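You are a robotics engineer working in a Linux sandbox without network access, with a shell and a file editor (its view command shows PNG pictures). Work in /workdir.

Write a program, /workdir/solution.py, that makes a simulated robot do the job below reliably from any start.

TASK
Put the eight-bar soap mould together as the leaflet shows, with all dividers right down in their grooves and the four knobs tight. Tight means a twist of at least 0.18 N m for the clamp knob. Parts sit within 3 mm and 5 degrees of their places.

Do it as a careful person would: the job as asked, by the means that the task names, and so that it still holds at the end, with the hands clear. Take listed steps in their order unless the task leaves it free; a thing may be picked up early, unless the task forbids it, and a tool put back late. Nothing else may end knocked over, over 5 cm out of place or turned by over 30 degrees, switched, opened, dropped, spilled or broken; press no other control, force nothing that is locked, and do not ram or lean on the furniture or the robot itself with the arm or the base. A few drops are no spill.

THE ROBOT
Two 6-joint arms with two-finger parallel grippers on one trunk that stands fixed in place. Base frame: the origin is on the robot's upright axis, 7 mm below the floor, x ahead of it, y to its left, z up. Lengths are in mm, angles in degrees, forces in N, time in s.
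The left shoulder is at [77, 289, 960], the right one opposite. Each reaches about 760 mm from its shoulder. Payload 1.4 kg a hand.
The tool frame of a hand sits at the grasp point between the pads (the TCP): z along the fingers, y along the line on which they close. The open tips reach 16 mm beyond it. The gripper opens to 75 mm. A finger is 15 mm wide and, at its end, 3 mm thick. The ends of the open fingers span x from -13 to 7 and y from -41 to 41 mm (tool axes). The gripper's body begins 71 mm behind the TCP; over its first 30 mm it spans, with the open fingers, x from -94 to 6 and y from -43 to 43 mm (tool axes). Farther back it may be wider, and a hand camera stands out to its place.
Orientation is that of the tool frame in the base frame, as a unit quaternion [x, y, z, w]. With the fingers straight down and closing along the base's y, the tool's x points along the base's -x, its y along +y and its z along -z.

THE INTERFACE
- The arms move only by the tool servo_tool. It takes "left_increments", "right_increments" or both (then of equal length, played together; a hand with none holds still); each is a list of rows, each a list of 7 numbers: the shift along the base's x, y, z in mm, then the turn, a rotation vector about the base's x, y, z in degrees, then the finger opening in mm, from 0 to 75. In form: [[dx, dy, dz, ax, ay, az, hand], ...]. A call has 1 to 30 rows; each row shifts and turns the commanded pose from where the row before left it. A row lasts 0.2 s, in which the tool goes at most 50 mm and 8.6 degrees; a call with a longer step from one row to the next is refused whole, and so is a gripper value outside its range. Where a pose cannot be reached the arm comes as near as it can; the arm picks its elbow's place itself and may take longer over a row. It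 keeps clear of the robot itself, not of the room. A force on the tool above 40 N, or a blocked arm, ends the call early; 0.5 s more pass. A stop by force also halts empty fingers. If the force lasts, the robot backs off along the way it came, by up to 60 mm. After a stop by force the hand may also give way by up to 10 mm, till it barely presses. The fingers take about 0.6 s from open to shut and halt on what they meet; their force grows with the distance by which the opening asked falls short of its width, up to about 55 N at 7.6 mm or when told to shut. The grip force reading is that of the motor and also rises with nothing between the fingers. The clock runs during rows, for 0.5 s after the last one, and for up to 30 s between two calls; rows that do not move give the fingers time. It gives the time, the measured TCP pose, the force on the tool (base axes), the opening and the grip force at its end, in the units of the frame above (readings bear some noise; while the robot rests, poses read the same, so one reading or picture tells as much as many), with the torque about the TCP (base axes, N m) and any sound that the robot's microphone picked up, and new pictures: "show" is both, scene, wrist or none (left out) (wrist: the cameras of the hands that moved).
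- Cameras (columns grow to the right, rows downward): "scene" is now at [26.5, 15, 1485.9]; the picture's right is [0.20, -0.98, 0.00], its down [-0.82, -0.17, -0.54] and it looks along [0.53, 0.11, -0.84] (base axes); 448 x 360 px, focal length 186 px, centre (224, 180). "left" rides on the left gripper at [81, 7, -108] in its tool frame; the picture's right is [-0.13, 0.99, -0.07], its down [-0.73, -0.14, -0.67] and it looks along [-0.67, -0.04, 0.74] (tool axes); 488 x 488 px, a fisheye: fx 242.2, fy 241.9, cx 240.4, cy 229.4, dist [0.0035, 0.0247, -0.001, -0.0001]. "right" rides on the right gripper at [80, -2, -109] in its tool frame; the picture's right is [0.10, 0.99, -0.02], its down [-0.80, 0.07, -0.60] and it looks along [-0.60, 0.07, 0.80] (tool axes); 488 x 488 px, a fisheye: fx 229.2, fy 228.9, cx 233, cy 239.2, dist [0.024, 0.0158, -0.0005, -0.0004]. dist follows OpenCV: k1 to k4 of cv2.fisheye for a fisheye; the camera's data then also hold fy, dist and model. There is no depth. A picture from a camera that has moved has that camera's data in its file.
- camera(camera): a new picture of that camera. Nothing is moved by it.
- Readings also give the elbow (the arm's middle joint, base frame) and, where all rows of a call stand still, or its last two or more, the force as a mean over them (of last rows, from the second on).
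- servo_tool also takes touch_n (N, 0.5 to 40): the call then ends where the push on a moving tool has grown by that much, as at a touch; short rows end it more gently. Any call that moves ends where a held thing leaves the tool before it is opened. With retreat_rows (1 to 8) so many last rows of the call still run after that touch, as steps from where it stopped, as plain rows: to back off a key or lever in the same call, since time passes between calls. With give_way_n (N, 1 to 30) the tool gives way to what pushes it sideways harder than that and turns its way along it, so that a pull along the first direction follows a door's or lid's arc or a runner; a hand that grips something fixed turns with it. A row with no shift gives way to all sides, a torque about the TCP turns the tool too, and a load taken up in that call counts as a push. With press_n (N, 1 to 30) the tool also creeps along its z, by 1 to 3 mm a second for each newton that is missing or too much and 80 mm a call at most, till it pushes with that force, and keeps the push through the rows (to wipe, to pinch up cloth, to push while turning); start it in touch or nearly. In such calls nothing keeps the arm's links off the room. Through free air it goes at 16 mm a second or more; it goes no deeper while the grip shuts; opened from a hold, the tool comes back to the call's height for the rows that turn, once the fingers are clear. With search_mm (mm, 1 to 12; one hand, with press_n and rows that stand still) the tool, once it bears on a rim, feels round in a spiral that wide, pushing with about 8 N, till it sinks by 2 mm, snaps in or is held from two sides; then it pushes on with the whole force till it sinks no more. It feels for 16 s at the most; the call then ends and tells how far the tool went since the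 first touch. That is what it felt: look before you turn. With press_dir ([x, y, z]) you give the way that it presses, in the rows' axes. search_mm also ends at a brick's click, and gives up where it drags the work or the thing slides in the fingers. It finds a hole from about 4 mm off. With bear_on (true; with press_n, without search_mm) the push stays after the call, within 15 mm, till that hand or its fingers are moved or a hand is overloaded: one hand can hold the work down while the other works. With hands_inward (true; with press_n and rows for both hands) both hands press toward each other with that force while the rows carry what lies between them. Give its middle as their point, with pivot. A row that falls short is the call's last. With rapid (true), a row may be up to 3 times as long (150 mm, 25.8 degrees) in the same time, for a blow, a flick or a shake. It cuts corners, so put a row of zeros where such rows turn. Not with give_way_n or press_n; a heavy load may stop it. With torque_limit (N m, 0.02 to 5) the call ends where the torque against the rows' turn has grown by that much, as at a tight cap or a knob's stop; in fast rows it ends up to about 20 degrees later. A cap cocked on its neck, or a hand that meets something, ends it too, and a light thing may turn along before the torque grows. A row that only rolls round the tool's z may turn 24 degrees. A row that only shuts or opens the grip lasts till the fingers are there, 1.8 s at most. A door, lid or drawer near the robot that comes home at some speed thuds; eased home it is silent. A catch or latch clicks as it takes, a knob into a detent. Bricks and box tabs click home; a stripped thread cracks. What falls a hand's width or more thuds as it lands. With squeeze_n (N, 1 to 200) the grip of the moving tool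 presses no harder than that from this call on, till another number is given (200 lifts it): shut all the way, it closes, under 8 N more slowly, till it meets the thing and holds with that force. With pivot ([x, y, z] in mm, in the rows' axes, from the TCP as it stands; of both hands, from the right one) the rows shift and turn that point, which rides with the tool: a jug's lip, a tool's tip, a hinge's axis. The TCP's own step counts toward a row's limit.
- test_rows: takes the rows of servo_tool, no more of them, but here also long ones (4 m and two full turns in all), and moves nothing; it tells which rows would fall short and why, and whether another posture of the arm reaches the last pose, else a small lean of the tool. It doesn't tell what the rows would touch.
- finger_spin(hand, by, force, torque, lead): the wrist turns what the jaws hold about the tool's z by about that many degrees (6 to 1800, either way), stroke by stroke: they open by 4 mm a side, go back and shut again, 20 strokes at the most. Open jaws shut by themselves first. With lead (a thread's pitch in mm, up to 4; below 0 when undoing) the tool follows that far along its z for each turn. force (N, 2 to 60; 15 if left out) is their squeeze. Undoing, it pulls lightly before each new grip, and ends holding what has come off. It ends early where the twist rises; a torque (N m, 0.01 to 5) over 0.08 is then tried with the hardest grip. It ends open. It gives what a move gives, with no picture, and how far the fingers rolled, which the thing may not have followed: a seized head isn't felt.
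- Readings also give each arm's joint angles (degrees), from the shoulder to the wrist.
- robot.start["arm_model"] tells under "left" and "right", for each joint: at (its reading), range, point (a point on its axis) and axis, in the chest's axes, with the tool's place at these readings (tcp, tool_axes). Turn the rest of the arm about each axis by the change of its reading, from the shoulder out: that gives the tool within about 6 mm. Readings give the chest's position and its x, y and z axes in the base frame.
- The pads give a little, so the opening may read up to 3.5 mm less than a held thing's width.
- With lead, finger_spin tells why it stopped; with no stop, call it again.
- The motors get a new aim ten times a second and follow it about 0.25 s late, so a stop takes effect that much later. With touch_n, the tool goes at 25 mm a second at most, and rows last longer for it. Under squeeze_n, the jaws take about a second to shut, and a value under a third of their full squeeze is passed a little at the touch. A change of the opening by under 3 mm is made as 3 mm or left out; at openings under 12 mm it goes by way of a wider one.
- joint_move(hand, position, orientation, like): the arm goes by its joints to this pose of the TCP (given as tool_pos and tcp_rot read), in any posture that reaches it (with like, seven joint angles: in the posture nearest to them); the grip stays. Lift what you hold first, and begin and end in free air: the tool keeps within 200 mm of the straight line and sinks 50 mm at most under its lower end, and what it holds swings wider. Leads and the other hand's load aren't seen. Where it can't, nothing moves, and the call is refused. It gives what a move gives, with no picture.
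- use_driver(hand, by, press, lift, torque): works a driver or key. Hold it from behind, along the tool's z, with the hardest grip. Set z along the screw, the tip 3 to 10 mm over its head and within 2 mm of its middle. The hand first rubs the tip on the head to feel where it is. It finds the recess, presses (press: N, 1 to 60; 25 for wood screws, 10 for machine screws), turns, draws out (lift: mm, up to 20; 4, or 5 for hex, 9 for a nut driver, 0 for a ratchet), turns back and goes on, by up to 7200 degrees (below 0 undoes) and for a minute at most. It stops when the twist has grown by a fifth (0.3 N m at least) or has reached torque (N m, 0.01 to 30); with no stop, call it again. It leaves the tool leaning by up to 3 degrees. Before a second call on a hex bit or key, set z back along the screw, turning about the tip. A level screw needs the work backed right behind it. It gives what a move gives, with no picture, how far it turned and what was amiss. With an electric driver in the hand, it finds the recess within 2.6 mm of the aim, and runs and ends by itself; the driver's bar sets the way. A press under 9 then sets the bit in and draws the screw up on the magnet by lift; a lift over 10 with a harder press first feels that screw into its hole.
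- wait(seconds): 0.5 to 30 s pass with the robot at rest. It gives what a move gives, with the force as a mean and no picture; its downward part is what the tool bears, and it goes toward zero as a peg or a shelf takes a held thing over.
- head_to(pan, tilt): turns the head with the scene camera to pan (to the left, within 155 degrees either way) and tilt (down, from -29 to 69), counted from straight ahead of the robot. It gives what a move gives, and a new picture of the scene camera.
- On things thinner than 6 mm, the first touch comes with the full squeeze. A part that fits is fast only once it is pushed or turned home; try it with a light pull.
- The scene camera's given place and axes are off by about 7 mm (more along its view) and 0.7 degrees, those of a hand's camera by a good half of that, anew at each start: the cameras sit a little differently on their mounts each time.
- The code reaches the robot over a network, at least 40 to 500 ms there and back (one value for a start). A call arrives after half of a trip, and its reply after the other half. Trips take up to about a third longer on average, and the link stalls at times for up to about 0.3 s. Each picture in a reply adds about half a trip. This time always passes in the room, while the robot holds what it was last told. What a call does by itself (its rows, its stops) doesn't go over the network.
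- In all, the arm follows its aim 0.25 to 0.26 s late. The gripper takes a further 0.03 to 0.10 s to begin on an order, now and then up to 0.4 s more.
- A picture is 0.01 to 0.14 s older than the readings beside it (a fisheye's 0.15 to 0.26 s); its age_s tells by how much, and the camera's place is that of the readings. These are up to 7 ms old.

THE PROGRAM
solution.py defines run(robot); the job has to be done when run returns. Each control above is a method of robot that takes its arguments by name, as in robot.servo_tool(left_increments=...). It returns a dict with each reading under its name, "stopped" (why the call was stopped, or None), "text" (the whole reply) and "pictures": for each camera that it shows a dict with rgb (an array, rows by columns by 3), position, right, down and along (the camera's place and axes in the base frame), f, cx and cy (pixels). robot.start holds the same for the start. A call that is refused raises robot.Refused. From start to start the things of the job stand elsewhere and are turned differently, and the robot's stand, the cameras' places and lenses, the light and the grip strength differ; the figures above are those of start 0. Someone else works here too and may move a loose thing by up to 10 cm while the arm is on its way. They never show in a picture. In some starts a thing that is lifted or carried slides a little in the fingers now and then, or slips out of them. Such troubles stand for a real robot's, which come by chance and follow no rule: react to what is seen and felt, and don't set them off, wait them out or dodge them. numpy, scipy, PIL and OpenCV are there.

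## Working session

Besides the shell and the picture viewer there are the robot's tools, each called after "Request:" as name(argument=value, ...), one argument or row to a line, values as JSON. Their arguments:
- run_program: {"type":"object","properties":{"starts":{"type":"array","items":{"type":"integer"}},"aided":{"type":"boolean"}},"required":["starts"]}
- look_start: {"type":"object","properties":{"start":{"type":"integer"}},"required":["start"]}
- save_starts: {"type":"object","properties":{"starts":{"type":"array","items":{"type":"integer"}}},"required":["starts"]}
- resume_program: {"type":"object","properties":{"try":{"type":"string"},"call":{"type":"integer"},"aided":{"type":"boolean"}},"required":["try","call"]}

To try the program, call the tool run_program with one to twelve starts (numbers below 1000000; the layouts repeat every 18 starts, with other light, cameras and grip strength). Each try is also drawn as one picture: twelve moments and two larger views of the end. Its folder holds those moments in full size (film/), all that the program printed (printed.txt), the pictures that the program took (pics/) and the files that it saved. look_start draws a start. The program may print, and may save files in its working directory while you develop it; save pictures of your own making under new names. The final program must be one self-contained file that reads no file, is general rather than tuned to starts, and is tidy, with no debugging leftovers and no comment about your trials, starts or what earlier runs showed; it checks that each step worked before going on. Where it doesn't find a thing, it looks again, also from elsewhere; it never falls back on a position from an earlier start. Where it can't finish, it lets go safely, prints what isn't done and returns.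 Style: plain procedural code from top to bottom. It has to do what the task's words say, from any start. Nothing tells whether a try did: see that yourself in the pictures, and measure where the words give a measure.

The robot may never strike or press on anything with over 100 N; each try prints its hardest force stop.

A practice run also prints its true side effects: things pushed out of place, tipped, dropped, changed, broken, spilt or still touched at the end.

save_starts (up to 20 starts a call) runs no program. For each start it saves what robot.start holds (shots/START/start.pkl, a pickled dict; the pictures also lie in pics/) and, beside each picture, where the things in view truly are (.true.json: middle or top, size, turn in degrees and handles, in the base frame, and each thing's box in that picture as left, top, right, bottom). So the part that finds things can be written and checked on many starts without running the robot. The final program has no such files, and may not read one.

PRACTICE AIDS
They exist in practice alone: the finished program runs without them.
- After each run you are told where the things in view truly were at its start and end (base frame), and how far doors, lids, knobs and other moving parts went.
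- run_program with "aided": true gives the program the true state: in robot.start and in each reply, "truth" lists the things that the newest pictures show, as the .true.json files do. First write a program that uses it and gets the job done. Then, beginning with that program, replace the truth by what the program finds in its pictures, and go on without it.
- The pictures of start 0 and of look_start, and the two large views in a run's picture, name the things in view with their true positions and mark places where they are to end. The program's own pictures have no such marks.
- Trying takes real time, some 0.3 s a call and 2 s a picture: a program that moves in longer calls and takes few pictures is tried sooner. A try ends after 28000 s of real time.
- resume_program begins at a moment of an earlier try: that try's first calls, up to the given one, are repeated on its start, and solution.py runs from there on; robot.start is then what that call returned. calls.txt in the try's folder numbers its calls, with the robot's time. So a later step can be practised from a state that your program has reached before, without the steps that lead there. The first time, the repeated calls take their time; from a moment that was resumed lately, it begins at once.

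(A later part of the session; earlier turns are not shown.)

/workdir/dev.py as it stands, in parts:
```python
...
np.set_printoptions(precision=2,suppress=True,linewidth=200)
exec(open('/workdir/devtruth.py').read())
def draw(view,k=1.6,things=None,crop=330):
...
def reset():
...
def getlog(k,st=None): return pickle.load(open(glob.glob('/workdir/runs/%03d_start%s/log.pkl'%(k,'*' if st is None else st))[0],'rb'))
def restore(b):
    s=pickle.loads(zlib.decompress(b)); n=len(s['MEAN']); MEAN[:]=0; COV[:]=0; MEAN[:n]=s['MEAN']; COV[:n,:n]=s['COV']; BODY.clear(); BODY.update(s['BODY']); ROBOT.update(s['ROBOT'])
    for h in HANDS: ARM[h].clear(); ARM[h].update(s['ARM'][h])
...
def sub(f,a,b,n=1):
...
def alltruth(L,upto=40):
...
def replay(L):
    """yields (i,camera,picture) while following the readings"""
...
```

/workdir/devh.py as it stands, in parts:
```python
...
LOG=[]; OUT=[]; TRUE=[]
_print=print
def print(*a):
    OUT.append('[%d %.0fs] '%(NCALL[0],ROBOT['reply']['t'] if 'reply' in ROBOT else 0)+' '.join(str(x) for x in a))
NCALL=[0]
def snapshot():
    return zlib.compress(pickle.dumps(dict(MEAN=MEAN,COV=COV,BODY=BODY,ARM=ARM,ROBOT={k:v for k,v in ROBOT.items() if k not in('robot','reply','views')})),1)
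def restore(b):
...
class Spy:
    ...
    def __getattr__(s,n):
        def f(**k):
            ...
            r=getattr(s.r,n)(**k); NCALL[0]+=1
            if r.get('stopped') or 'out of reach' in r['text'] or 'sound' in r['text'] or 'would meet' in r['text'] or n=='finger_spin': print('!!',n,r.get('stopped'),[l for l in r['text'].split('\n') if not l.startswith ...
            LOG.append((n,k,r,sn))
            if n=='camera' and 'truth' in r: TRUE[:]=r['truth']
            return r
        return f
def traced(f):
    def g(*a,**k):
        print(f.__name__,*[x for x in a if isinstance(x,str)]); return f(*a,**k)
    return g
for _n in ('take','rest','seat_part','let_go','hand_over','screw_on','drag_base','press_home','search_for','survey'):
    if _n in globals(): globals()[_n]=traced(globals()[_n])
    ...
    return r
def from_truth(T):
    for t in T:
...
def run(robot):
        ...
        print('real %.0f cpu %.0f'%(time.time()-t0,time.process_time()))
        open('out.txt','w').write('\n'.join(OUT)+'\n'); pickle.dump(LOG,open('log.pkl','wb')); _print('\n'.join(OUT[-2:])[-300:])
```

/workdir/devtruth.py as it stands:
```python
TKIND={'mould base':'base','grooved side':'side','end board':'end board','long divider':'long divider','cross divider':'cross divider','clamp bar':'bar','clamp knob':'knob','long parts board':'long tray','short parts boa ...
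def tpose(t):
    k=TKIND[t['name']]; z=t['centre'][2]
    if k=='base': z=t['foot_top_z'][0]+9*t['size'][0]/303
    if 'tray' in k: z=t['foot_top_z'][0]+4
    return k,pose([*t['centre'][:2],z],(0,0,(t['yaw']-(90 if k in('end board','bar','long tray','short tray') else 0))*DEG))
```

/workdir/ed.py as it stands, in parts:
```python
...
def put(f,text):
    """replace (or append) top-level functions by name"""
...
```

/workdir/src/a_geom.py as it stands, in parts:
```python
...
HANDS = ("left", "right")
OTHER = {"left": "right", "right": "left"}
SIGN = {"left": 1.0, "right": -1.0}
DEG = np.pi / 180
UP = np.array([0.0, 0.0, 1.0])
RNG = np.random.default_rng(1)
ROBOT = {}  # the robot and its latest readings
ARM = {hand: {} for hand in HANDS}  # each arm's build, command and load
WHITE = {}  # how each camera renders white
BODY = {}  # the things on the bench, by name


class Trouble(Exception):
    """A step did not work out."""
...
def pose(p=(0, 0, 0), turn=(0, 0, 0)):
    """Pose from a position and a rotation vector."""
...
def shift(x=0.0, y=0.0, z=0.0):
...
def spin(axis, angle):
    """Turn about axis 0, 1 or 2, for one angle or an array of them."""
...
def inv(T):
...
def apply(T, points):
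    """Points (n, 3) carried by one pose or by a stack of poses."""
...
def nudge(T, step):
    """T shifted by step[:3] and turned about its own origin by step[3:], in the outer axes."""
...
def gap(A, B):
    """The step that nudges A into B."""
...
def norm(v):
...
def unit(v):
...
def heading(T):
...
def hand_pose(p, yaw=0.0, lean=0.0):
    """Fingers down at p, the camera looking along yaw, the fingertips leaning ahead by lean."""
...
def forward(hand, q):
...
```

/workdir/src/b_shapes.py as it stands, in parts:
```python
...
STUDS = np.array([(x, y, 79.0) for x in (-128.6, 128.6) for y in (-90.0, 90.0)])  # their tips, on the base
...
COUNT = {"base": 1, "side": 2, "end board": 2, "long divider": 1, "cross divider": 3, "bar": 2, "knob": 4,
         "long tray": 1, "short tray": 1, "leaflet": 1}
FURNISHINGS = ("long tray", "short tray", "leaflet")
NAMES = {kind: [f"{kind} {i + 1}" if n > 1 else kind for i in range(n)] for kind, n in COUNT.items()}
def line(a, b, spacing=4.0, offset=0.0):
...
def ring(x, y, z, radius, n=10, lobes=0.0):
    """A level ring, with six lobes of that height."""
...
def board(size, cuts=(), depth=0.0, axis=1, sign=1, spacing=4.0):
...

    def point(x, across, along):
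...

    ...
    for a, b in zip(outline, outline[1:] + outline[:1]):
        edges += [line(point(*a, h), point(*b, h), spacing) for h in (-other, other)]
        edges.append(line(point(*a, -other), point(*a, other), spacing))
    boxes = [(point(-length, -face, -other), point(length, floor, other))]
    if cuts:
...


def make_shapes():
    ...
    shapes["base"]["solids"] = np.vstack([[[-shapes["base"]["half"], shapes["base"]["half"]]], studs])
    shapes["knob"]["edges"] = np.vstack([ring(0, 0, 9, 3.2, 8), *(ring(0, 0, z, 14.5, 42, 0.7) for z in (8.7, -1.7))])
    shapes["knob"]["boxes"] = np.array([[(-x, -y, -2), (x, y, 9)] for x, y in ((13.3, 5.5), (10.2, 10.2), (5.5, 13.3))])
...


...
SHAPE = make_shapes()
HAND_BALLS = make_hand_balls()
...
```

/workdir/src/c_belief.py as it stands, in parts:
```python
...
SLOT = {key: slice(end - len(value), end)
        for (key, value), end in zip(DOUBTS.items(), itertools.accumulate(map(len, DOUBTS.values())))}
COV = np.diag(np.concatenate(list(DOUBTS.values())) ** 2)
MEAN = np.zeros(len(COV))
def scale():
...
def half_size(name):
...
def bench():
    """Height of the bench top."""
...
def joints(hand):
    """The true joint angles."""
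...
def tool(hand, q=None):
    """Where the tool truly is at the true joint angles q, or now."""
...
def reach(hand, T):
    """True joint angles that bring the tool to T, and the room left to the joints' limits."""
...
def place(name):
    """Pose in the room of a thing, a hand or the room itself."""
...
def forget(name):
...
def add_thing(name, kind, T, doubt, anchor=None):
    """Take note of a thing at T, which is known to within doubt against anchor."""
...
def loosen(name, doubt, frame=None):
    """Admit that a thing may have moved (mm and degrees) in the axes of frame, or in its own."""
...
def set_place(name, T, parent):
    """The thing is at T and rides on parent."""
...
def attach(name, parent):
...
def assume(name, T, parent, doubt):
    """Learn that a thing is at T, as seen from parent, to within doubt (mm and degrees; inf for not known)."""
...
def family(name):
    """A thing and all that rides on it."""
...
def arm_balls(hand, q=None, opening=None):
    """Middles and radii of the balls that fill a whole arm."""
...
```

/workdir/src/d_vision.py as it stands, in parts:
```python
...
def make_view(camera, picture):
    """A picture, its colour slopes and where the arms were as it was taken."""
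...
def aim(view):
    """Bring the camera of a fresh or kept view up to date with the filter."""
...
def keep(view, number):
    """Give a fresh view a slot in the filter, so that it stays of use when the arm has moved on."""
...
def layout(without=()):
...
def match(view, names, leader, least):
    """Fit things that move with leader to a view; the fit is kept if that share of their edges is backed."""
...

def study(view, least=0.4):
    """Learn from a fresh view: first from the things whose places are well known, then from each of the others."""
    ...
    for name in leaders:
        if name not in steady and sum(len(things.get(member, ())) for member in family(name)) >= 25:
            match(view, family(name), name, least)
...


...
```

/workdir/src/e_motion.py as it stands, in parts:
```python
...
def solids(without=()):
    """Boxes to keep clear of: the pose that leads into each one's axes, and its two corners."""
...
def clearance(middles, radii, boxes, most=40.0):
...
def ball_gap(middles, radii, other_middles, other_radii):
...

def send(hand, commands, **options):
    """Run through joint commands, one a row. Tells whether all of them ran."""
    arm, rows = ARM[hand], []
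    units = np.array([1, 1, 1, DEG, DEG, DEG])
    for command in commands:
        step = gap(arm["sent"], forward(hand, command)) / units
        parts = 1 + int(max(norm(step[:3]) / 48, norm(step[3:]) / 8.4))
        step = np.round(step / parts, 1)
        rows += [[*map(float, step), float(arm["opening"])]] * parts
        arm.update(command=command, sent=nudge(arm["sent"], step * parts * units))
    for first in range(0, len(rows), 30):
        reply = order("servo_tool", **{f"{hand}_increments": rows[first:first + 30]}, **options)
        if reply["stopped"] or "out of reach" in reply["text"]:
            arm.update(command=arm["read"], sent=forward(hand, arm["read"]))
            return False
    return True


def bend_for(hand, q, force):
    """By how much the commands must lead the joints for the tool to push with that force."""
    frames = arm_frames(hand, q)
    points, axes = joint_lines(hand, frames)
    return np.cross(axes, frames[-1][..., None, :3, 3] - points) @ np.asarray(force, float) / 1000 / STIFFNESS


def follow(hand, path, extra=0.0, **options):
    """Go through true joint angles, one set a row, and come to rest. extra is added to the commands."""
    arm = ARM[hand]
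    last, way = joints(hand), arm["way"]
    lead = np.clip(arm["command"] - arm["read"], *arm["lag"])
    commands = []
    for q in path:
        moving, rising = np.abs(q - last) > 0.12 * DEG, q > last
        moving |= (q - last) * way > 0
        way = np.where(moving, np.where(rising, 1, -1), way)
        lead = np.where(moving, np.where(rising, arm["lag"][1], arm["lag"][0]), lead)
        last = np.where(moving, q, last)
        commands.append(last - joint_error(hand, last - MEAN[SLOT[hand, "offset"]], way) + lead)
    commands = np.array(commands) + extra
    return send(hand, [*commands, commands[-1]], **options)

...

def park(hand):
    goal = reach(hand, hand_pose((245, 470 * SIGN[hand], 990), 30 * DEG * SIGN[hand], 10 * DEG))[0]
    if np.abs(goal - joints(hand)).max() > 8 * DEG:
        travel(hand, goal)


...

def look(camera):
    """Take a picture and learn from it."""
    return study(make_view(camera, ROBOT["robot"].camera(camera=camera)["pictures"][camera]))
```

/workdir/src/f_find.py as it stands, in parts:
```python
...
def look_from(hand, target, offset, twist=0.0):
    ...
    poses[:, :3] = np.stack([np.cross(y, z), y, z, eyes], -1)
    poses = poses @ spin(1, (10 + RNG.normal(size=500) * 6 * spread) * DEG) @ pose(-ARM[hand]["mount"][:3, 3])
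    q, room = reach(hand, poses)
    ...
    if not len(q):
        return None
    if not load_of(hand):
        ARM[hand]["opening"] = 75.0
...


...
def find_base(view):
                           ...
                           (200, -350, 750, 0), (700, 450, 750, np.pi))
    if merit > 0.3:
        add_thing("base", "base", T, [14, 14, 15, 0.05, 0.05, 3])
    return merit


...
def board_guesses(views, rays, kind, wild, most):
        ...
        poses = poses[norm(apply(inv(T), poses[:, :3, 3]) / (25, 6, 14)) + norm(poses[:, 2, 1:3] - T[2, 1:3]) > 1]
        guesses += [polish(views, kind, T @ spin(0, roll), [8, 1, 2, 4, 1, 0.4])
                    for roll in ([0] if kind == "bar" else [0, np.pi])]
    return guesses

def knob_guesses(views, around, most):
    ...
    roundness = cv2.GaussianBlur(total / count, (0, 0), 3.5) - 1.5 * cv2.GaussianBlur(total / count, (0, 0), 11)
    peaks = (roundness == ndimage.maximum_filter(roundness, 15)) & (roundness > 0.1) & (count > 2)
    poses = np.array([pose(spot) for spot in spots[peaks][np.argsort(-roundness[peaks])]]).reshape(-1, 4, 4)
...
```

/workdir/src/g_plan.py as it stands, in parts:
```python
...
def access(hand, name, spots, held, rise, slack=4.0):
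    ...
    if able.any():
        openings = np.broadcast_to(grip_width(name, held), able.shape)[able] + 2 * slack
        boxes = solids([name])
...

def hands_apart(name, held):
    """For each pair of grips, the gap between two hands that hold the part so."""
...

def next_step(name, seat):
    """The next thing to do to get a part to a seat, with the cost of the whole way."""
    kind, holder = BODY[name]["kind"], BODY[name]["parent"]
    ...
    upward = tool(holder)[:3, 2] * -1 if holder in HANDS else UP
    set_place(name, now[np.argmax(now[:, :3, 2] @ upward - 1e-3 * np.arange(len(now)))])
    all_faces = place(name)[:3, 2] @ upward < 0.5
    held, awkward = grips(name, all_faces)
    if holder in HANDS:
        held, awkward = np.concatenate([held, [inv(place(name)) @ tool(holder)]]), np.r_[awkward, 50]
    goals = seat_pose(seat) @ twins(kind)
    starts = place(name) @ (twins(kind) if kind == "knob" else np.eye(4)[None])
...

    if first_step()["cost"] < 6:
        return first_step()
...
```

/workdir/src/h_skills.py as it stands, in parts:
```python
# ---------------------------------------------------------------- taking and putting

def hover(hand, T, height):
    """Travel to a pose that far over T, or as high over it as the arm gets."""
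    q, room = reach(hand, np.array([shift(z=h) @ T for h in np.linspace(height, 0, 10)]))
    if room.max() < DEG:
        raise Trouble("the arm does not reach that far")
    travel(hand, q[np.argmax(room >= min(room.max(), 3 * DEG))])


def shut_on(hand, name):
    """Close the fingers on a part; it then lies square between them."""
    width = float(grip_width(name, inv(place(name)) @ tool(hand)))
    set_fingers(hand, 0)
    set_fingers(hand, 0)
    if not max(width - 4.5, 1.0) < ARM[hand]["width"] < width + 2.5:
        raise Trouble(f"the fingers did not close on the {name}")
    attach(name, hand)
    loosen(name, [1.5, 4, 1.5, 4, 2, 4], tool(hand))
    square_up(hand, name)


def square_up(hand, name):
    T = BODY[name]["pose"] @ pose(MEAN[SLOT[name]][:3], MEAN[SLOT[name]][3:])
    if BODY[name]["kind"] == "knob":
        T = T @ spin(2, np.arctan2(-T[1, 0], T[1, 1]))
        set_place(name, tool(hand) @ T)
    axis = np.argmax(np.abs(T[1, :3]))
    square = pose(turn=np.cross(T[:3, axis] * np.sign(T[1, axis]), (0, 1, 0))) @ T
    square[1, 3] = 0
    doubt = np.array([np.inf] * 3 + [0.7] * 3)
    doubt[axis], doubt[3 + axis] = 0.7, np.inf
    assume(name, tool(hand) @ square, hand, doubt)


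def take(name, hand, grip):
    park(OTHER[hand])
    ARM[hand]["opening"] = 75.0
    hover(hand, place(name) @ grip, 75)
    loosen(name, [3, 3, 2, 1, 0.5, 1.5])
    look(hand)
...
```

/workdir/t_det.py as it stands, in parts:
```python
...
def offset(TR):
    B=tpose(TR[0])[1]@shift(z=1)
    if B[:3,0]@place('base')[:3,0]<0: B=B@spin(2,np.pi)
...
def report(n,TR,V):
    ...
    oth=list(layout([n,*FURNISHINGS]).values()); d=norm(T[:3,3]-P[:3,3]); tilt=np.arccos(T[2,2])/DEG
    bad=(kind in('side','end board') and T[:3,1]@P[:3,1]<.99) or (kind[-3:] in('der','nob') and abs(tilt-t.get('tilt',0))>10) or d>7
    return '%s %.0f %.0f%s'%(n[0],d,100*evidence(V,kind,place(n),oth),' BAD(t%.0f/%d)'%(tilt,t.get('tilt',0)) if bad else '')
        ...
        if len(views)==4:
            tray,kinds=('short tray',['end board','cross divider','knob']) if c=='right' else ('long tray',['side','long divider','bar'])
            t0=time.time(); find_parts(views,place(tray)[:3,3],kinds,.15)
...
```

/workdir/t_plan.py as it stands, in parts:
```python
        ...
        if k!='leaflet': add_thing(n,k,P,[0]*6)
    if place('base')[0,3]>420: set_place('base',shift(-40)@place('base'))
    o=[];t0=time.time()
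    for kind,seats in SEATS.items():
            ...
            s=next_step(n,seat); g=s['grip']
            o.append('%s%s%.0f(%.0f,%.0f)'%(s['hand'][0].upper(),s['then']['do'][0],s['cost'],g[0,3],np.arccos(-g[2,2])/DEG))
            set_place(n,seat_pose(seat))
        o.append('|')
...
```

```bash
cd /workdir && python - <<'E'
from ed import *
sub('b','ring(0, 0, 9, 3.2, 8), *(ring(0, 0, z, 14.5, 42, 0.7) for z in (8.7, -1.7))','ring(0, 0, 9, 3, 8), *(ring(0, 0, z, 14.7, 42, 0.5) for z in (8.8, -2))')
put('f','''
def levelled(kind, T):
    """The nearest pose in which a part lies square on one of its faces, with its top where it was."""
    axis = 2 if kind == "knob" else 1 + np.argmax(np.abs(T[2, 1:3]))
    upward = T[:3, axis] * np.sign(T[2, axis])
    top = T[:3, 3] + upward * SHAPE[kind]["half"][axis] * scale()
    return pose(top, unit(np.cross(upward, UP)) * np.arccos(min(upward[2], 1))) @ pose(-top) @ T


def tilt(kind, T):
    return norm(gap(T, levelled(kind, T))[3:])


def accept(views, guesses, least):
    """Take note of the guesses that the views back at least so well; gives those that are still open."""
    tried = []
    while True:
        others = list(layout(FURNISHINGS).values())
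        guesses = [(kind, T) for kind, T in guesses if missing(kind) and room_for(kind, T)]
        merits = [evidence(views, kind, T, others) - min(tilt(kind, T), 0.08) for kind, T in guesses]
        if max(merits, default=0) < least - 0.15:
            return tried + [guess for guess, merit in zip(guesses, merits) if merit > 0.35]
        kind, T = guesses.pop(int(np.argmax(merits)))
        name, mean, cov = missing(kind)[0], MEAN.copy(), COV.copy()
        if enrol(views, name, kind, right_way_round(views, kind, T, others)[0]) < least + min(tilt(kind, T), 0.06):
            tried.append((kind, T))
            forget(name)
            MEAN[:], COV[:] = mean, cov
            for view in views:
                aim(view)
''')
sub('f','''        guesses += [polish(views, kind, T @ spin(0, roll), [8, 1, 2, 4, 1, 0.4])
                    for roll in ([0] if kind == "bar" else [0, np.pi])]
''','''        for flip in spin(0, [0] if kind == "bar" else [0, np.pi]):
            guesses.append(polish(views, kind, levelled(kind, T) @ flip, [8, 1, 2, 0.7, 0.4, 0.4]))
            if tilt(kind, T) > 2 * DEG:
                guesses.append(polish(views, kind, T @ flip, [8, 1.5, 2, 5, 1.2, 0.5]))
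''')
sub('f','(roundness > 0.1) & (count > 2)','(roundness > 0.1) & (count > 2)')
E
python - <<'E'
import dev
from dev import *
from t_det import offset,report
ims=[]
for st in (194,195):
    L=getlog(13,st); TR=alltruth(L); views=[]; BV=[]
    for j,(i,c,p) in enumerate(replay(L)):
        v=make_view(c,p)
        if j==0: sv=v; find_base(v); continue
        if j!=6: study(v,.55)
        if j<4: BV.append(v)
        if j==3: learn_white(BV); match(sv,['base'],'base',.3); find_furnishings(sv)
        if j in(4,5,7,8): views.append(keep(v,len(views)))
        if j==8: break
    c=place('short tray')[:3,3]; find_parts(views,c,['end board','cross divider'],.15)
    G=knob_guesses(views,c,5); oth=list(layout(FURNISHINGS).values())
    print([t['centre'] for t in TR if 'knob' in t['name']]); print([(np.round(T[:2,3]).tolist(),round(evidence(views,'knob',T,oth),2).item()) for T in G if tilt('knob',T)<.15])
    accept(views,[('knob',T) for T in G],.5); ims+=[draw(v,1.3) for v in views[::3]]
save('a',grid(ims,2))
E
```

```text
[[403.0, -94.0, 754.0], [373.0, -163.0, 754.0], [343.0, -213.0, 749.0], [373.0, -250.0, 754.0]]
[([391.0, -92.0], 0.75), ([362.0, -163.0], 0.67), ([456.0, -263.0], 0.1), ([518.0, -272.0], 0.13)]
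[[440.0, 47.0, 765.0], [438.0, -4.0, 765.0], [453.0, -69.0, 765.0], [441.0, -146.0, 765.0]]
[([459.0, -62.0], 0.59), ([459.0, -62.0], 0.71), ([460.0, -63.0], 0.67), ([460.0, -61.0], 0.64), ([443.0, 3.0], 0.79), ([443.0, 54.0], 0.76), ([449.0, -139.0], 0.69), ([685.0, 206.0], 0.2)]
```

View /workdir/tmp/a.png

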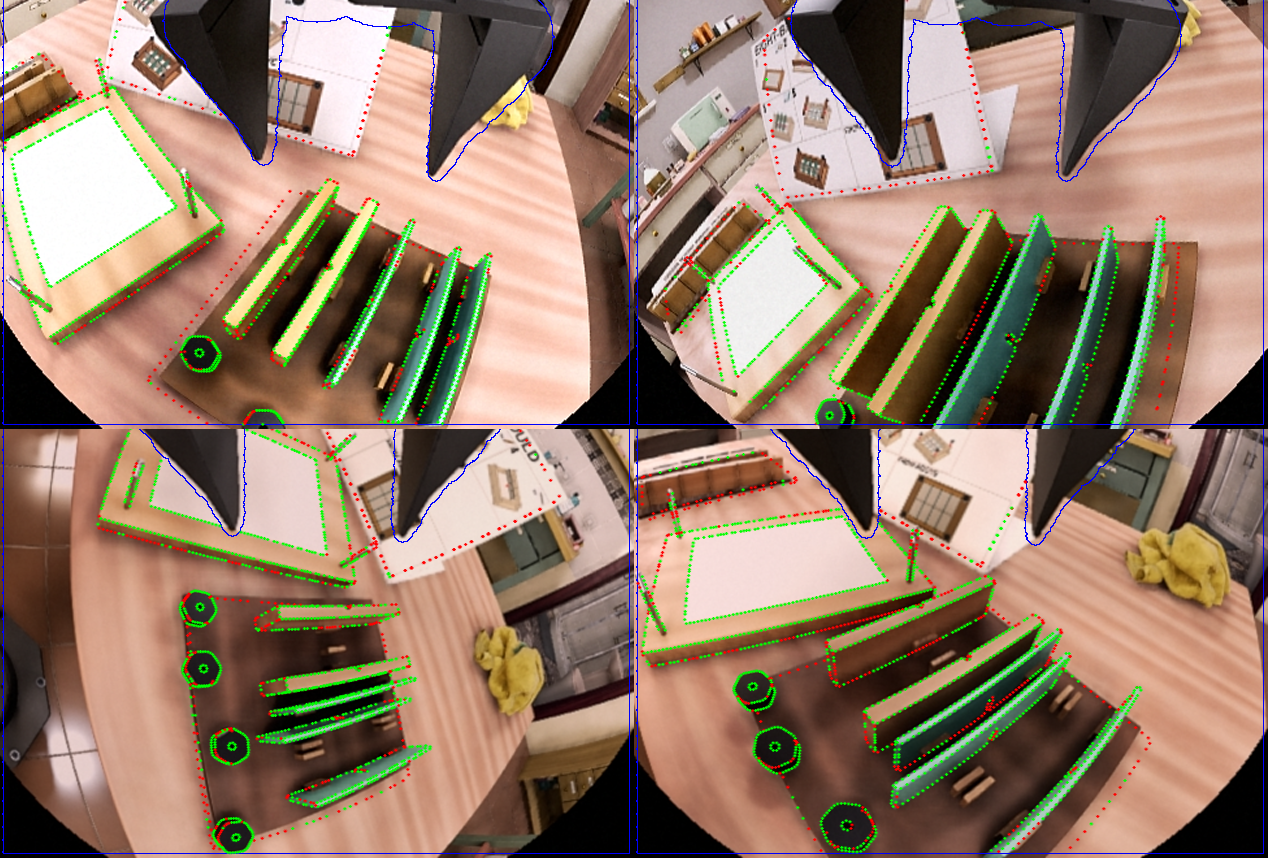

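```bash
cd /workdir && python - <<'E'
from ed import *
sub('b','''        edges += [line(point(*a, h), point(*b, h), spacing) for h in (-other, other)]
        edges.append(line(point(*a, -other), point(*a, other), spacing))
''','''        for p, q in [(point(*a, h), point(*b, h)) for h in (-other, other)] + [(point(*a, -other), point(*a, other))]:
            edges.append(line(p, q, spacing / 2 if p[1] != q[1] else spacing))
''')
sub('f','(10 + RNG.normal(size=500) * 6 * spread)','(16 + RNG.normal(size=500) * 3 * spread)')
sub('g','''np.arange(len(now)))])
''','''np.arange(len(now)))], holder)
''')
sub('t_plan.py',"    if place('base')[0,3]>420: set_place('base',shift(-40)@place('base'))\n","")
sub('t_plan.py',"set_place(n,seat_pose(seat))","set_place(n,seat_pose(seat),'base')")
sub('t_plan.py',"'%s%s%.0f(%.0f,%.0f)'","'%s%s%.0f%s'")
sub('t_plan.py',"g[0,3],np.arccos(-g[2,2])/DEG))","'(%.0f,%.0f)'%(g[0,3],np.arccos(-g[2,2])/DEG) if abs(g[0,3])>20 or g[2,2]>-.9 else ''))")
sub('devtruth.py',"+9*t['size']","+10*t['size']")
sub('t_det.py',"@shift(z=1)","")
E
python t_plan.py 0 1 2 3 4 5 6 7 8 > tmp/o1 & python t_plan.py 9 10 11 12 13 14 15 16 17 > tmp/o2; wait; cat tmp/o1 tmp/o2
```

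```text
0 Ls6(-43,16) Ls0 | Rs0 Rr5 | Ls0 | Rs1(26,24) Rs0(26,16) Rs0 | Ls0 Ls0 | Ls0 Ls0(-0,40) Rs0 Rs0 | 2s
1 Lr6 Ls1(-21,8) | Rr5 Rr5 | Ls0 | Rs0 Rs0 Rs1(25,32) | Ls0 Ls0 | Rs0 Rs0 Rr5 Rs0(0,32) | 7s
2 Lr5 Ls0 | Rs0 Rr5 | Ls0 | Rs0 Rs0 Rs0 | Ls0 Ls0 | Rs0 Rs0(0,32) Rs0 Rs0 | 7s
3 Ls2 Ls1 | Rs0 Rr6(0,40) | Ls0 | Rs2(66,40) Rs1(26,40) Rs0(26,24) | Ls0 Ls0 | Ls0 Ls0 Rs0 Rs2(0,40) | 2s
4 Ls0 Lr5 | Rs0 Rr5 | Ls1(0,40) | Rs0 Rs0 Rs0 | Ls0 Ls0(0,40) | Rs0 Rr5 Rs0 Rs0 | 3s
5 Ls0 Ls1(21,32) | Rs0 Ls0(12,32) | Ls0 | Rp7(62,40) Rs1(50,40) Rs1(25,32) | Ls0 Ls0 | Ls0 Ls0 Rs0 Rs0(-0,40) | 1s
6 Ls2(-23,0) Lr8 | Rs0 Rr5 | Ls0 | Rs1(27,32) Rs0(27,16) Rs0 | Ls0 Ls0(0,40) | Ls0 Ls0(0,32) Rs0 Rs0 | 3s
7 Ls0 Ls0 | Lr5 Ls2 | Ls0 | Ls0 Ls0(24,24) Ls1(24,40) | Ls0 Ls0 | Ls0 Ls0 Ls0 Ls0 | 3s
8 Ls0 Lsinf(-109,16) | Rs0 Lr6(0,40) | Ls0 | Ls1(52,40) Rs1(52,40) Rs1(-26,32) | Ls0 Ls0 | Ls0 Ls0(0,32) Rs0 Rs0(-0,40) | 3s
9 Ls0 Ls0 | Ls1(-38,40) Rp8(-64,40) | Ls0 | Rs2(64,40) Rs1(26,32) Rs0(26,24) | Lsinf(-78,16) Ls0 | Ls0 Ls0(0,40) Rs0(-0,32) Rs0 | 3s
10 Lr5 Lr6(23,8) | Rs2(-41,40) Ls0(-14,32) | Ls0 | Rs0(27,16) Rs0(27,24) Rs1(-27,32) | Ls0 Ls0 | Ls0 Ls0 Ls0 Ls0(0,40) | 4s
11 Ls0 Lsinf(-115,16) | Rs0 Rr5(0,32) | Ls0 | Ls2(68,40) Rs1(27,40) Rs0(27,24) | Ls0 Ls0 | Ls0 Ls0 Rs0 Rs0(0,32) | 3s
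12 Ls0 Ls0 | Rs0 Lr5(0,40) | Ls0 | Ls1(60,40) Rs1(48,40) Rs1(-24,32) | Ls0 Ls0 | Ls0 Ls0 Ls0 Ls1(0,40) | 2s
13 Ls2 Ls0 | Ls0 Ls3 | Ls0 | Ls0(24,24) Rs1(24,40) Rs1(24,32) | Ls0 Ls0 | Ls0 Ls0 Ls0 Ls0 | 1s
14 Ls0 Lr8 | Rs0 Rr5(0,32) | Ls0 | Rp7(63,40) Rp7(63,40) Rs1(25,32) | Ls0 Ls0 | Ls0 Ls0 Rs0 Rs0 | 5s
15 Ls0 Lp13(41,40) | Ls0(0,32) Lsinf(-61,16) | Ls0 | Lsinf(-61,16) Ls1(24,40) Rs1(49,40) | Lsinf(-75,16) Ls0 | Ls0(-0,40) Ls0(0,40) Ls0 Rs0 | 4s
16 Ls0 Lr6 | Ls0(0,40) Lsinf(-65,16) | Ls0 | Rs1(26,40) Rs1(26,32) Rs0(26,16) | Lsinf(-80,16) Ls0 | Ls0(0,32) Rs0(-0,40) Ls0(0,32) Rs0 | 4s
17 Ls1 Lsinf(-100,16) | Ls0(-0,40) Rr6(-36,40) | Ls0 | Rp7(59,40) Rs2(59,40) Rs1(24,40) | Ls0 Ls0(0,32) | Ls0 Ls0(0,32) Rs0 Lsinf | 3s
```

```bash
cd /workdir && grep -h "held" runs/010_start*/out.txt runs/012_start0/out.txt | sed -E 's/.* ([a-z]{2}).:([0-9.]+)\/([0-9]+) held.*/\1 \2 \3/' | awk '{a[$1]=a[$1]" "$2"/"$3} END{for(k in a) print k, substr(a[k],1,260)}' | cut -c1-270 | head -8; grep -h "stroke" runs/012_start0/out.txt | head -4; grep -h '!!' runs/01[012]*/out.txt | grep -v finger_spin | cut -c1-420 | head -4
```

```text
ba  0.96/76 0.90/72 0.95/73 0.80/74 1.00/79 0.88/74 0.86/76 0.85/74 0.86/76
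en  0.91/34 0.94/34 0.97/34 0.81/36 0.88/41 1.00/44 1.00/60 0.93/60 0.97/61 0.93/60 0.95/60 1.00/60 0.88/68 0.86/69 0.71/70 0.92/64 0.85/67 0.83/65 0.90/61 0.89/61 0.84/62 0.82/61 0.67/52
cr  0.95/58 0.86/59 0.88/58 0.88/60 0.88/60 0.88/60 0.95/60 0.85/75 0.84/74 0.87/75 0.95/61 0.85/81 0.90/80 0.85/80 0.88/64
kn  0.65/31 0.68/31 0.77/30 0.39/31 0.52/31 0.71/31 0.69/32 0.69/32 0.75/32
lo  0.74/70 0.87/71 0.89/70 0.87/70 0.92/71 0.86/70 0.90/91 0.90/91 0.89/91 0.96/82
si  0.93/46 1.00/46 0.98/46 0.94/49 0.96/48 1.00/49 0.94/48 0.86/56 0.78/59 0.88/56 0.84/58 0.92/101 0.92/103 0.84/133 0.81/128 0.86/128 0.77/129 0.94/129 0.80/99 0.92/99 0.95/99 0.98/98 0.96/46 1.00/46 0.94/48 0.90/48 0.91/47 0.96/47 0.86/57 0.83/59 0.81/58 0.79
[192 412s] !! finger_spin None ['fingers rolled: 32.0', 'strokes: 3']
[194 474s] !! finger_spin None ['fingers rolled: 3.0', 'strokes: 3']
[196 545s] !! finger_spin None ['fingers rolled: 3.0', 'strokes: 3']
[198 620s] !! finger_spin None ['fingers rolled: 3.0', 'strokes: 3']
[148 348s] !! servo_tool stopped in row 8 (left hand): the held thing left the tool; the commanded pose is now the measured one ['heard: thud', 'stopped in row 8 (left hand): the held thing left the tool; the commanded pose is now the measured one']
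```

```bash
cd /workdir && python - <<'E'
from ed import *
sub('d','def study(view, least=0.4):','def study(view, least=0.48):')
put('d','''
def shows(view, name):
    """Whether a studied view bears out where a thing is, with all that rides on it."""
    backing = np.reshape([view["backing"][member] for member in family(name) if member in view["backing"]], (-1, 2))
    return backing[:, 0] @ backing[:, 1] > 0.5 * (backing[:, 1].sum() + 8)
''')
sub('d','for member in family(name)) >= 25:','for member in family(name)) >= 20:')
put('e','''
def send(hand, commands, **options):
    """Run through joint commands, one a row. Tells whether all of them ran."""
    arm, rows = ARM[hand], []
    units, pace = np.array([1, 1, 1, DEG, DEG, DEG]), 3 if options.get("rapid") else 1
    for command in commands:
        step = gap(arm["sent"], forward(hand, command)) / units
        parts = 1 + int(max(norm(step[:3]) / 48, norm(step[3:]) / 8.4) / pace)
        step = np.round(step / parts, 1)
        rows += [[*map(float, step), float(arm["opening"])]] * parts
        arm.update(command=command, sent=nudge(arm["sent"], step * parts * units))
    for first in range(0, len(rows), 30):
        reply = order("servo_tool", **{f"{hand}_increments": rows[first:first + 30]}, **options)
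        stopped = reply["stopped"] or "out of reach" in reply["text"]
        if stopped:
            arm.update(command=arm["read"], sent=forward(hand, arm["read"]))
        if load_of(hand) and not still_holds(hand):
            raise Trouble(f"the {load_of(hand)} slipped out of the fingers")
        if stopped:
            return False
    return True


def still_holds(hand):
    return ARM[hand]["width"] > 0.4 * ARM[hand]["held width"]


def set_fingers(hand, opening, **options):
    ARM[hand]["opening"] = float(np.clip(opening, 0, 75))
    send(hand, [ARM[hand]["command"]] * 2, **options)


def relax(hand):
    """Stop pushing."""
    follow(hand, [joints(hand)])


def back_off(hand):
    """Get a hand clear of whatever it is close to: upward, or back along its fingers."""
    relax(hand)
    if path_clearance(hand, joints(hand)[None])[0] > 20:
        return
    if not load_of(hand):
        set_fingers(hand, ARM[hand]["width"] + 12)
    start = tool(hand)
    ways = [UP, unit(UP - start[:3, 2]), -start[:3, 2]]
    paths = [reach(hand, np.array([pose(way * length) @ start for length in range(10, 61, 10)])) for way in ways]
    best = np.argmax([path_clearance(hand, q).mean() + 500 * min(room.min(), 0) for q, room in paths] + 8 * UP[::-1])
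    glide(hand, pose(60 * ways[best]) @ start, 8, free=False)
''')
sub('e','''    goal = reach(hand, hand_pose((245, 470 * SIGN[hand], 990), 30 * DEG * SIGN[hand], 10 * DEG))[0]
''','''    goal = reach(hand, hand_pose((245, 470 * SIGN[hand], 990), 30 * DEG * SIGN[hand], 10 * DEG))[0]
    goal[0] += aside * SIGN[hand]
''')
sub('e','def park(hand):','def park(hand, aside=0.0):')
sub('e','''    return study(make_view(camera, ROBOT["robot"].camera(camera=camera)["pictures"][camera]))''','''    return study(snapshot_of(camera))''')
sub('e','def look(camera):','''def snapshot_of(camera):
    return make_view(camera, ROBOT["robot"].camera(camera=camera)["pictures"][camera])


def look(camera):''')
sub('f','''        return None
''','''        raise Trouble("the arm finds no place to look from")
''')
put('f','''
def views_of(hand, target, stances):
    """Kept views of target from each offset and twist (degrees), which are mirrored for the right hand."""
    views = []
    for x, y, z, twist in stances:
        try:
            view = look_from(hand, target, np.array([x, y * SIGN[hand], z]), twist * DEG * SIGN[hand])
        except Trouble:
            continue
        views.append(keep(view, len(views)))
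    return views


def seat_on_level(name):
    """A knob that stands upright stands on one of the known levels."""
    T, height = place(name), half_size(name)[2]
    foot = levels()[np.argmin(np.abs(levels() + height - T[2, 3]))]
    if tilt("knob", T) < 6 * DEG and abs(foot + height - T[2, 3]) < 3:
        assume(name, shift(z=foot + height - T[2, 3]) @ levelled("knob", T), "base", [np.inf, np.inf, 0.4, 1, 1, np.inf])


def search_at(around, kinds, wild):
    """Look closely at a part of the bench, drop what is no longer there and note the missing parts of these kinds."""
    hand = "left" if around[1] > 0 else "right"
    park(OTHER[hand])
    target = np.r_[around[:2], bench() + 30]
    views = views_of(hand, target, [(-60, 0, 250, -70), (-70, -70, 290, 0), (-70, 70, 290, 0), (20, 50, 260, -15)])
    if len(views) < 3:
        return
    for view in views:
        aim(view)
    for name in [name for kind in SEATS for name in loose(kind)]:
        shown = sum(view["backing"].get(name, (0, 0))[1] > 25 for view in views)
        if shown > 2 and norm(place(name)[:3, 3] - target) < 180 and not any(shows(view, name) for view in views):
            kinds = [*kinds, BODY[name]["kind"]]
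            lose(name)
    before = set(BODY)
    find_parts(views, target, sorted(set(kinds)), wild)
    for name in set(NAMES["knob"]) & set(BODY) - before:
        seat_on_level(name)
    for name in FURNISHINGS[:2]:
        if norm(place(name)[:3, 3] - target) < 120:
            others = list(layout(FURNISHINGS).values())
            fits = [place(name)] + [polish(views, name, place(name), [12, 12, 0, 0, 0, 3]) for _ in range(2)]
            set_place(name, max(fits, key=lambda T: evidence(views, name, T, others)), None)


def loose(kind):
    return [name for name in NAMES[kind] if name in BODY and BODY[name]["parent"] is None]


def lose(name):
    """Note that a part is not where it was thought to be."""
    LAST_SEEN[BODY[name]["kind"]] = place(name)[:2, 3]
    forget(name)


def search_for(kind):
    """Look for a part of a kind, first where one was last seen and then all over the bench."""
    count, first = len(missing(kind)), LAST_SEEN[kind]
    spots = lattice((280, 430, 570), place("base")[1, 3] + np.arange(-510, 511, 170), [0])[:, :2]
    for spot in [first, first + RNG.normal(size=2) * 30, *spots[np.argsort(norm(spots - first))]]:
        search_at(spot, [kind], 0.5)
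        if len(missing(kind)) < count:
            return
    raise Trouble(f"no {kind} is to be seen")


def find_base_again():
    """Find the base, with all that is on it, after it has been moved."""
    hand = "left" if place("base")[1, 3] > 0 else "right"
    park(OTHER[hand])
    for doubt in (12, 40, 50, 60):
        loosen("base", [doubt, doubt, 0.3, 0.03, 0.03, doubt / 4])
        if shows(look_from(hand, place("base")[:3, 3], RNG.normal(size=3) * 30 + (-70, 0, 300)), "base"):
            return
    raise Trouble("the base is not to be seen")


def survey():
    """Find everything on the bench, and learn each arm's errors from views of the base."""
    for hand in HANDS:
        park(hand, 35 * DEG)
    for pan, dip in ((8, 56), (25, 50), (-12, 50)):
        order("head_to", pan=pan, tilt=dip)
        scene = snapshot_of("scene")
        if find_base(scene):
            break
    else:
        raise Trouble("the base is not to be seen")
    find_furnishings(scene)
    for hand in HANDS[::-1]:
        park(OTHER[hand])
        views = views_of(hand, place("base")[:3, 3], [(-30, 0, 250, -50), (-80, 60, 290, 0), (-130, 130, 230, 50)])
        views = [view for view in views if shows(view, "base")]
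        if not views:
            raise Trouble("the base is not to be seen")
        learn_white(views)
    match(scene, ["base"], "base", 0.4)
    find_furnishings(scene)
    for tray, kinds in (("long tray", ["side", "long divider", "bar"]), ("short tray", ["end board", "cross divider", "knob"])):
        spot = place(tray)[:2, 3] - (15, 0)
        LAST_SEEN.update({kind: spot - (130 * (kind == "knob"), 0) for kind in kinds})
        search_at(spot, kinds, 0.15)
''')
sub('f','''    if merit > 0.3:
        add_thing("base", "base", T, [14, 14, 15, 0.05, 0.05, 3])
    return merit
''','''    if merit > 0.6:
        add_thing("base", "base", T, [14, 14, 15, 0.05, 0.05, 3])
    return merit > 0.6
''')
sub('a','BODY = {}  # the things on the bench, by name\n','BODY = {}  # the things on the bench, by name\nLAST_SEEN = {}  # where to look first for a part of each kind\n')
put('g','''
def grips(kind, all_faces):
    """Tool poses in a part's axes from which it can be held, and how awkward each one is."""
    half = SHAPE[kind]["half"] * scale()
    faces, places, yaws, leans = [0, 180, 90, -90], np.linspace(-0.75, 0.75, 11) * half[0], [0, 180], range(-16, 41, 8)
    if kind == "knob":
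        faces, places, yaws = faces[:2], [0], [0, 90, 180, 270] if all_faces else yaws
        leans = range(-56, 57, 8) if all_faces else range(-24, 41, 8)
    poses, costs = [], []
    for roll in faces if all_faces else faces[:1]:
        height = half[1 if roll % 180 else 2]
        deepest = min(26 * scale(), 2 * height - (4 if kind == "knob" else 1))
        depths = [deepest, 15] if deepest > 20 else [deepest, 8] if deepest > 12 else [deepest]
        for depth, x, yaw, lean in itertools.product(depths, places, np.radians(yaws), np.radians(leans)):
            tips = 16 * np.cos(lean) + max(6 * np.sin(lean), -4 * np.sin(lean))
            poses.append(spin(0, roll * DEG) @ hand_pose((x, 0, height - depth + tips), yaw, lean))
            costs.append((WEIGHT[kind] * x / 45) ** 2 + abs(x) / 100 + lean ** 2 + 1.5 * (depth < deepest))
    ends = apply(inv(np.array(poses)), half * [(-1, 0, 1), (1, 0, 1)])
    unseen = np.any(ends[..., 0] - 81 > 0.15 * (ends[..., 2] + 108), 1)
    return np.array(poses), np.array(costs) + 0.7 * unseen * (kind in ("end board", "cross divider"))


def grip_width(kind, grip):
    half = SHAPE[kind]["half"] * scale()
    return 2 * half[np.argmax(np.abs(grip[..., :3, 1]), -1) * (kind != "knob")]


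def hands_apart(kind, held):
    """For each pair of grips, the gap between two hands that hold the part so."""
    bulk = HAND_BALLS[(HAND_BALLS[:, 3] > 12) & (np.abs(HAND_BALLS[:, 1]) != 10), :4]
    tips = [(x, y, z, 1) for x, z in ((0, 12), (-8, 0)) for y in (-17, 17)] if kind == "knob" else [(0, 0, 8, 12), (-10, 0, -12, 20)]
    bulk = np.vstack([bulk, tips, [(-15, 0, -40, 28), (-45, 0, -45, 28), (-72, 0, -58, 24)]])
    middles, radii = np.float32(apply(held, bulk[:, :3])), np.float32(bulk[:, 3])
    return np.array([ball_gap(middles, radii, one, radii) for one in middles])


def reach_cost(base, holds):
    """How hard the seats are to reach with the base at that pose, given the grips for each kind."""
    total = 0.0
    for kind, (held, awkward) in holds.items():
        for seat in SEATS[kind]:
            poses = (seat_pose(seat, base) @ twins(kind))[:, None] @ held
            upright = poses[..., 2, 2] < -0.7
            costs = [strain(hand, poses[upright], ENTRY[kind] * scale() + 20) for hand in HANDS]
            if kind == "knob":
                total += 0.5 / (0.02 + np.isfinite(costs).mean(1).max())
            else:
                total += min(30, (costs + np.broadcast_to(awkward, upright.shape)[upright]).min())
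    return total


def better_stand():
    """Where to draw the base so that the arms reach all of it; None if it is well placed."""
    base = place("base")
    holds = {kind: tuple(part[::3] for part in grips(kind, False)) for kind in ("side", "end board", "bar", "knob")}
    rim = np.vstack([frame_points(*(half_size("base")[:2] - 4)), lattice((-1, 1), (-1, 1), [0]) * (half_size("base") - 4)])
    boxes = solids(family("base"))[1:]
    least = min(clearance(apply(base, rim), 4, boxes), 4)
    best, lowest = None, reach_cost(base, holds) - 8
    for x, y, degrees in itertools.product(range(0, -91, -15), (-20, 0, 20), (-16, -8, 0, 8, 16)):
        way = np.array([nudge(base, share * np.array([x, y, 0, 0, 0, degrees * DEG])) for share in (0.3, 0.65, 1)])
        cost = (x * x + y * y) / 30 ** 2 + (degrees / 10) ** 2
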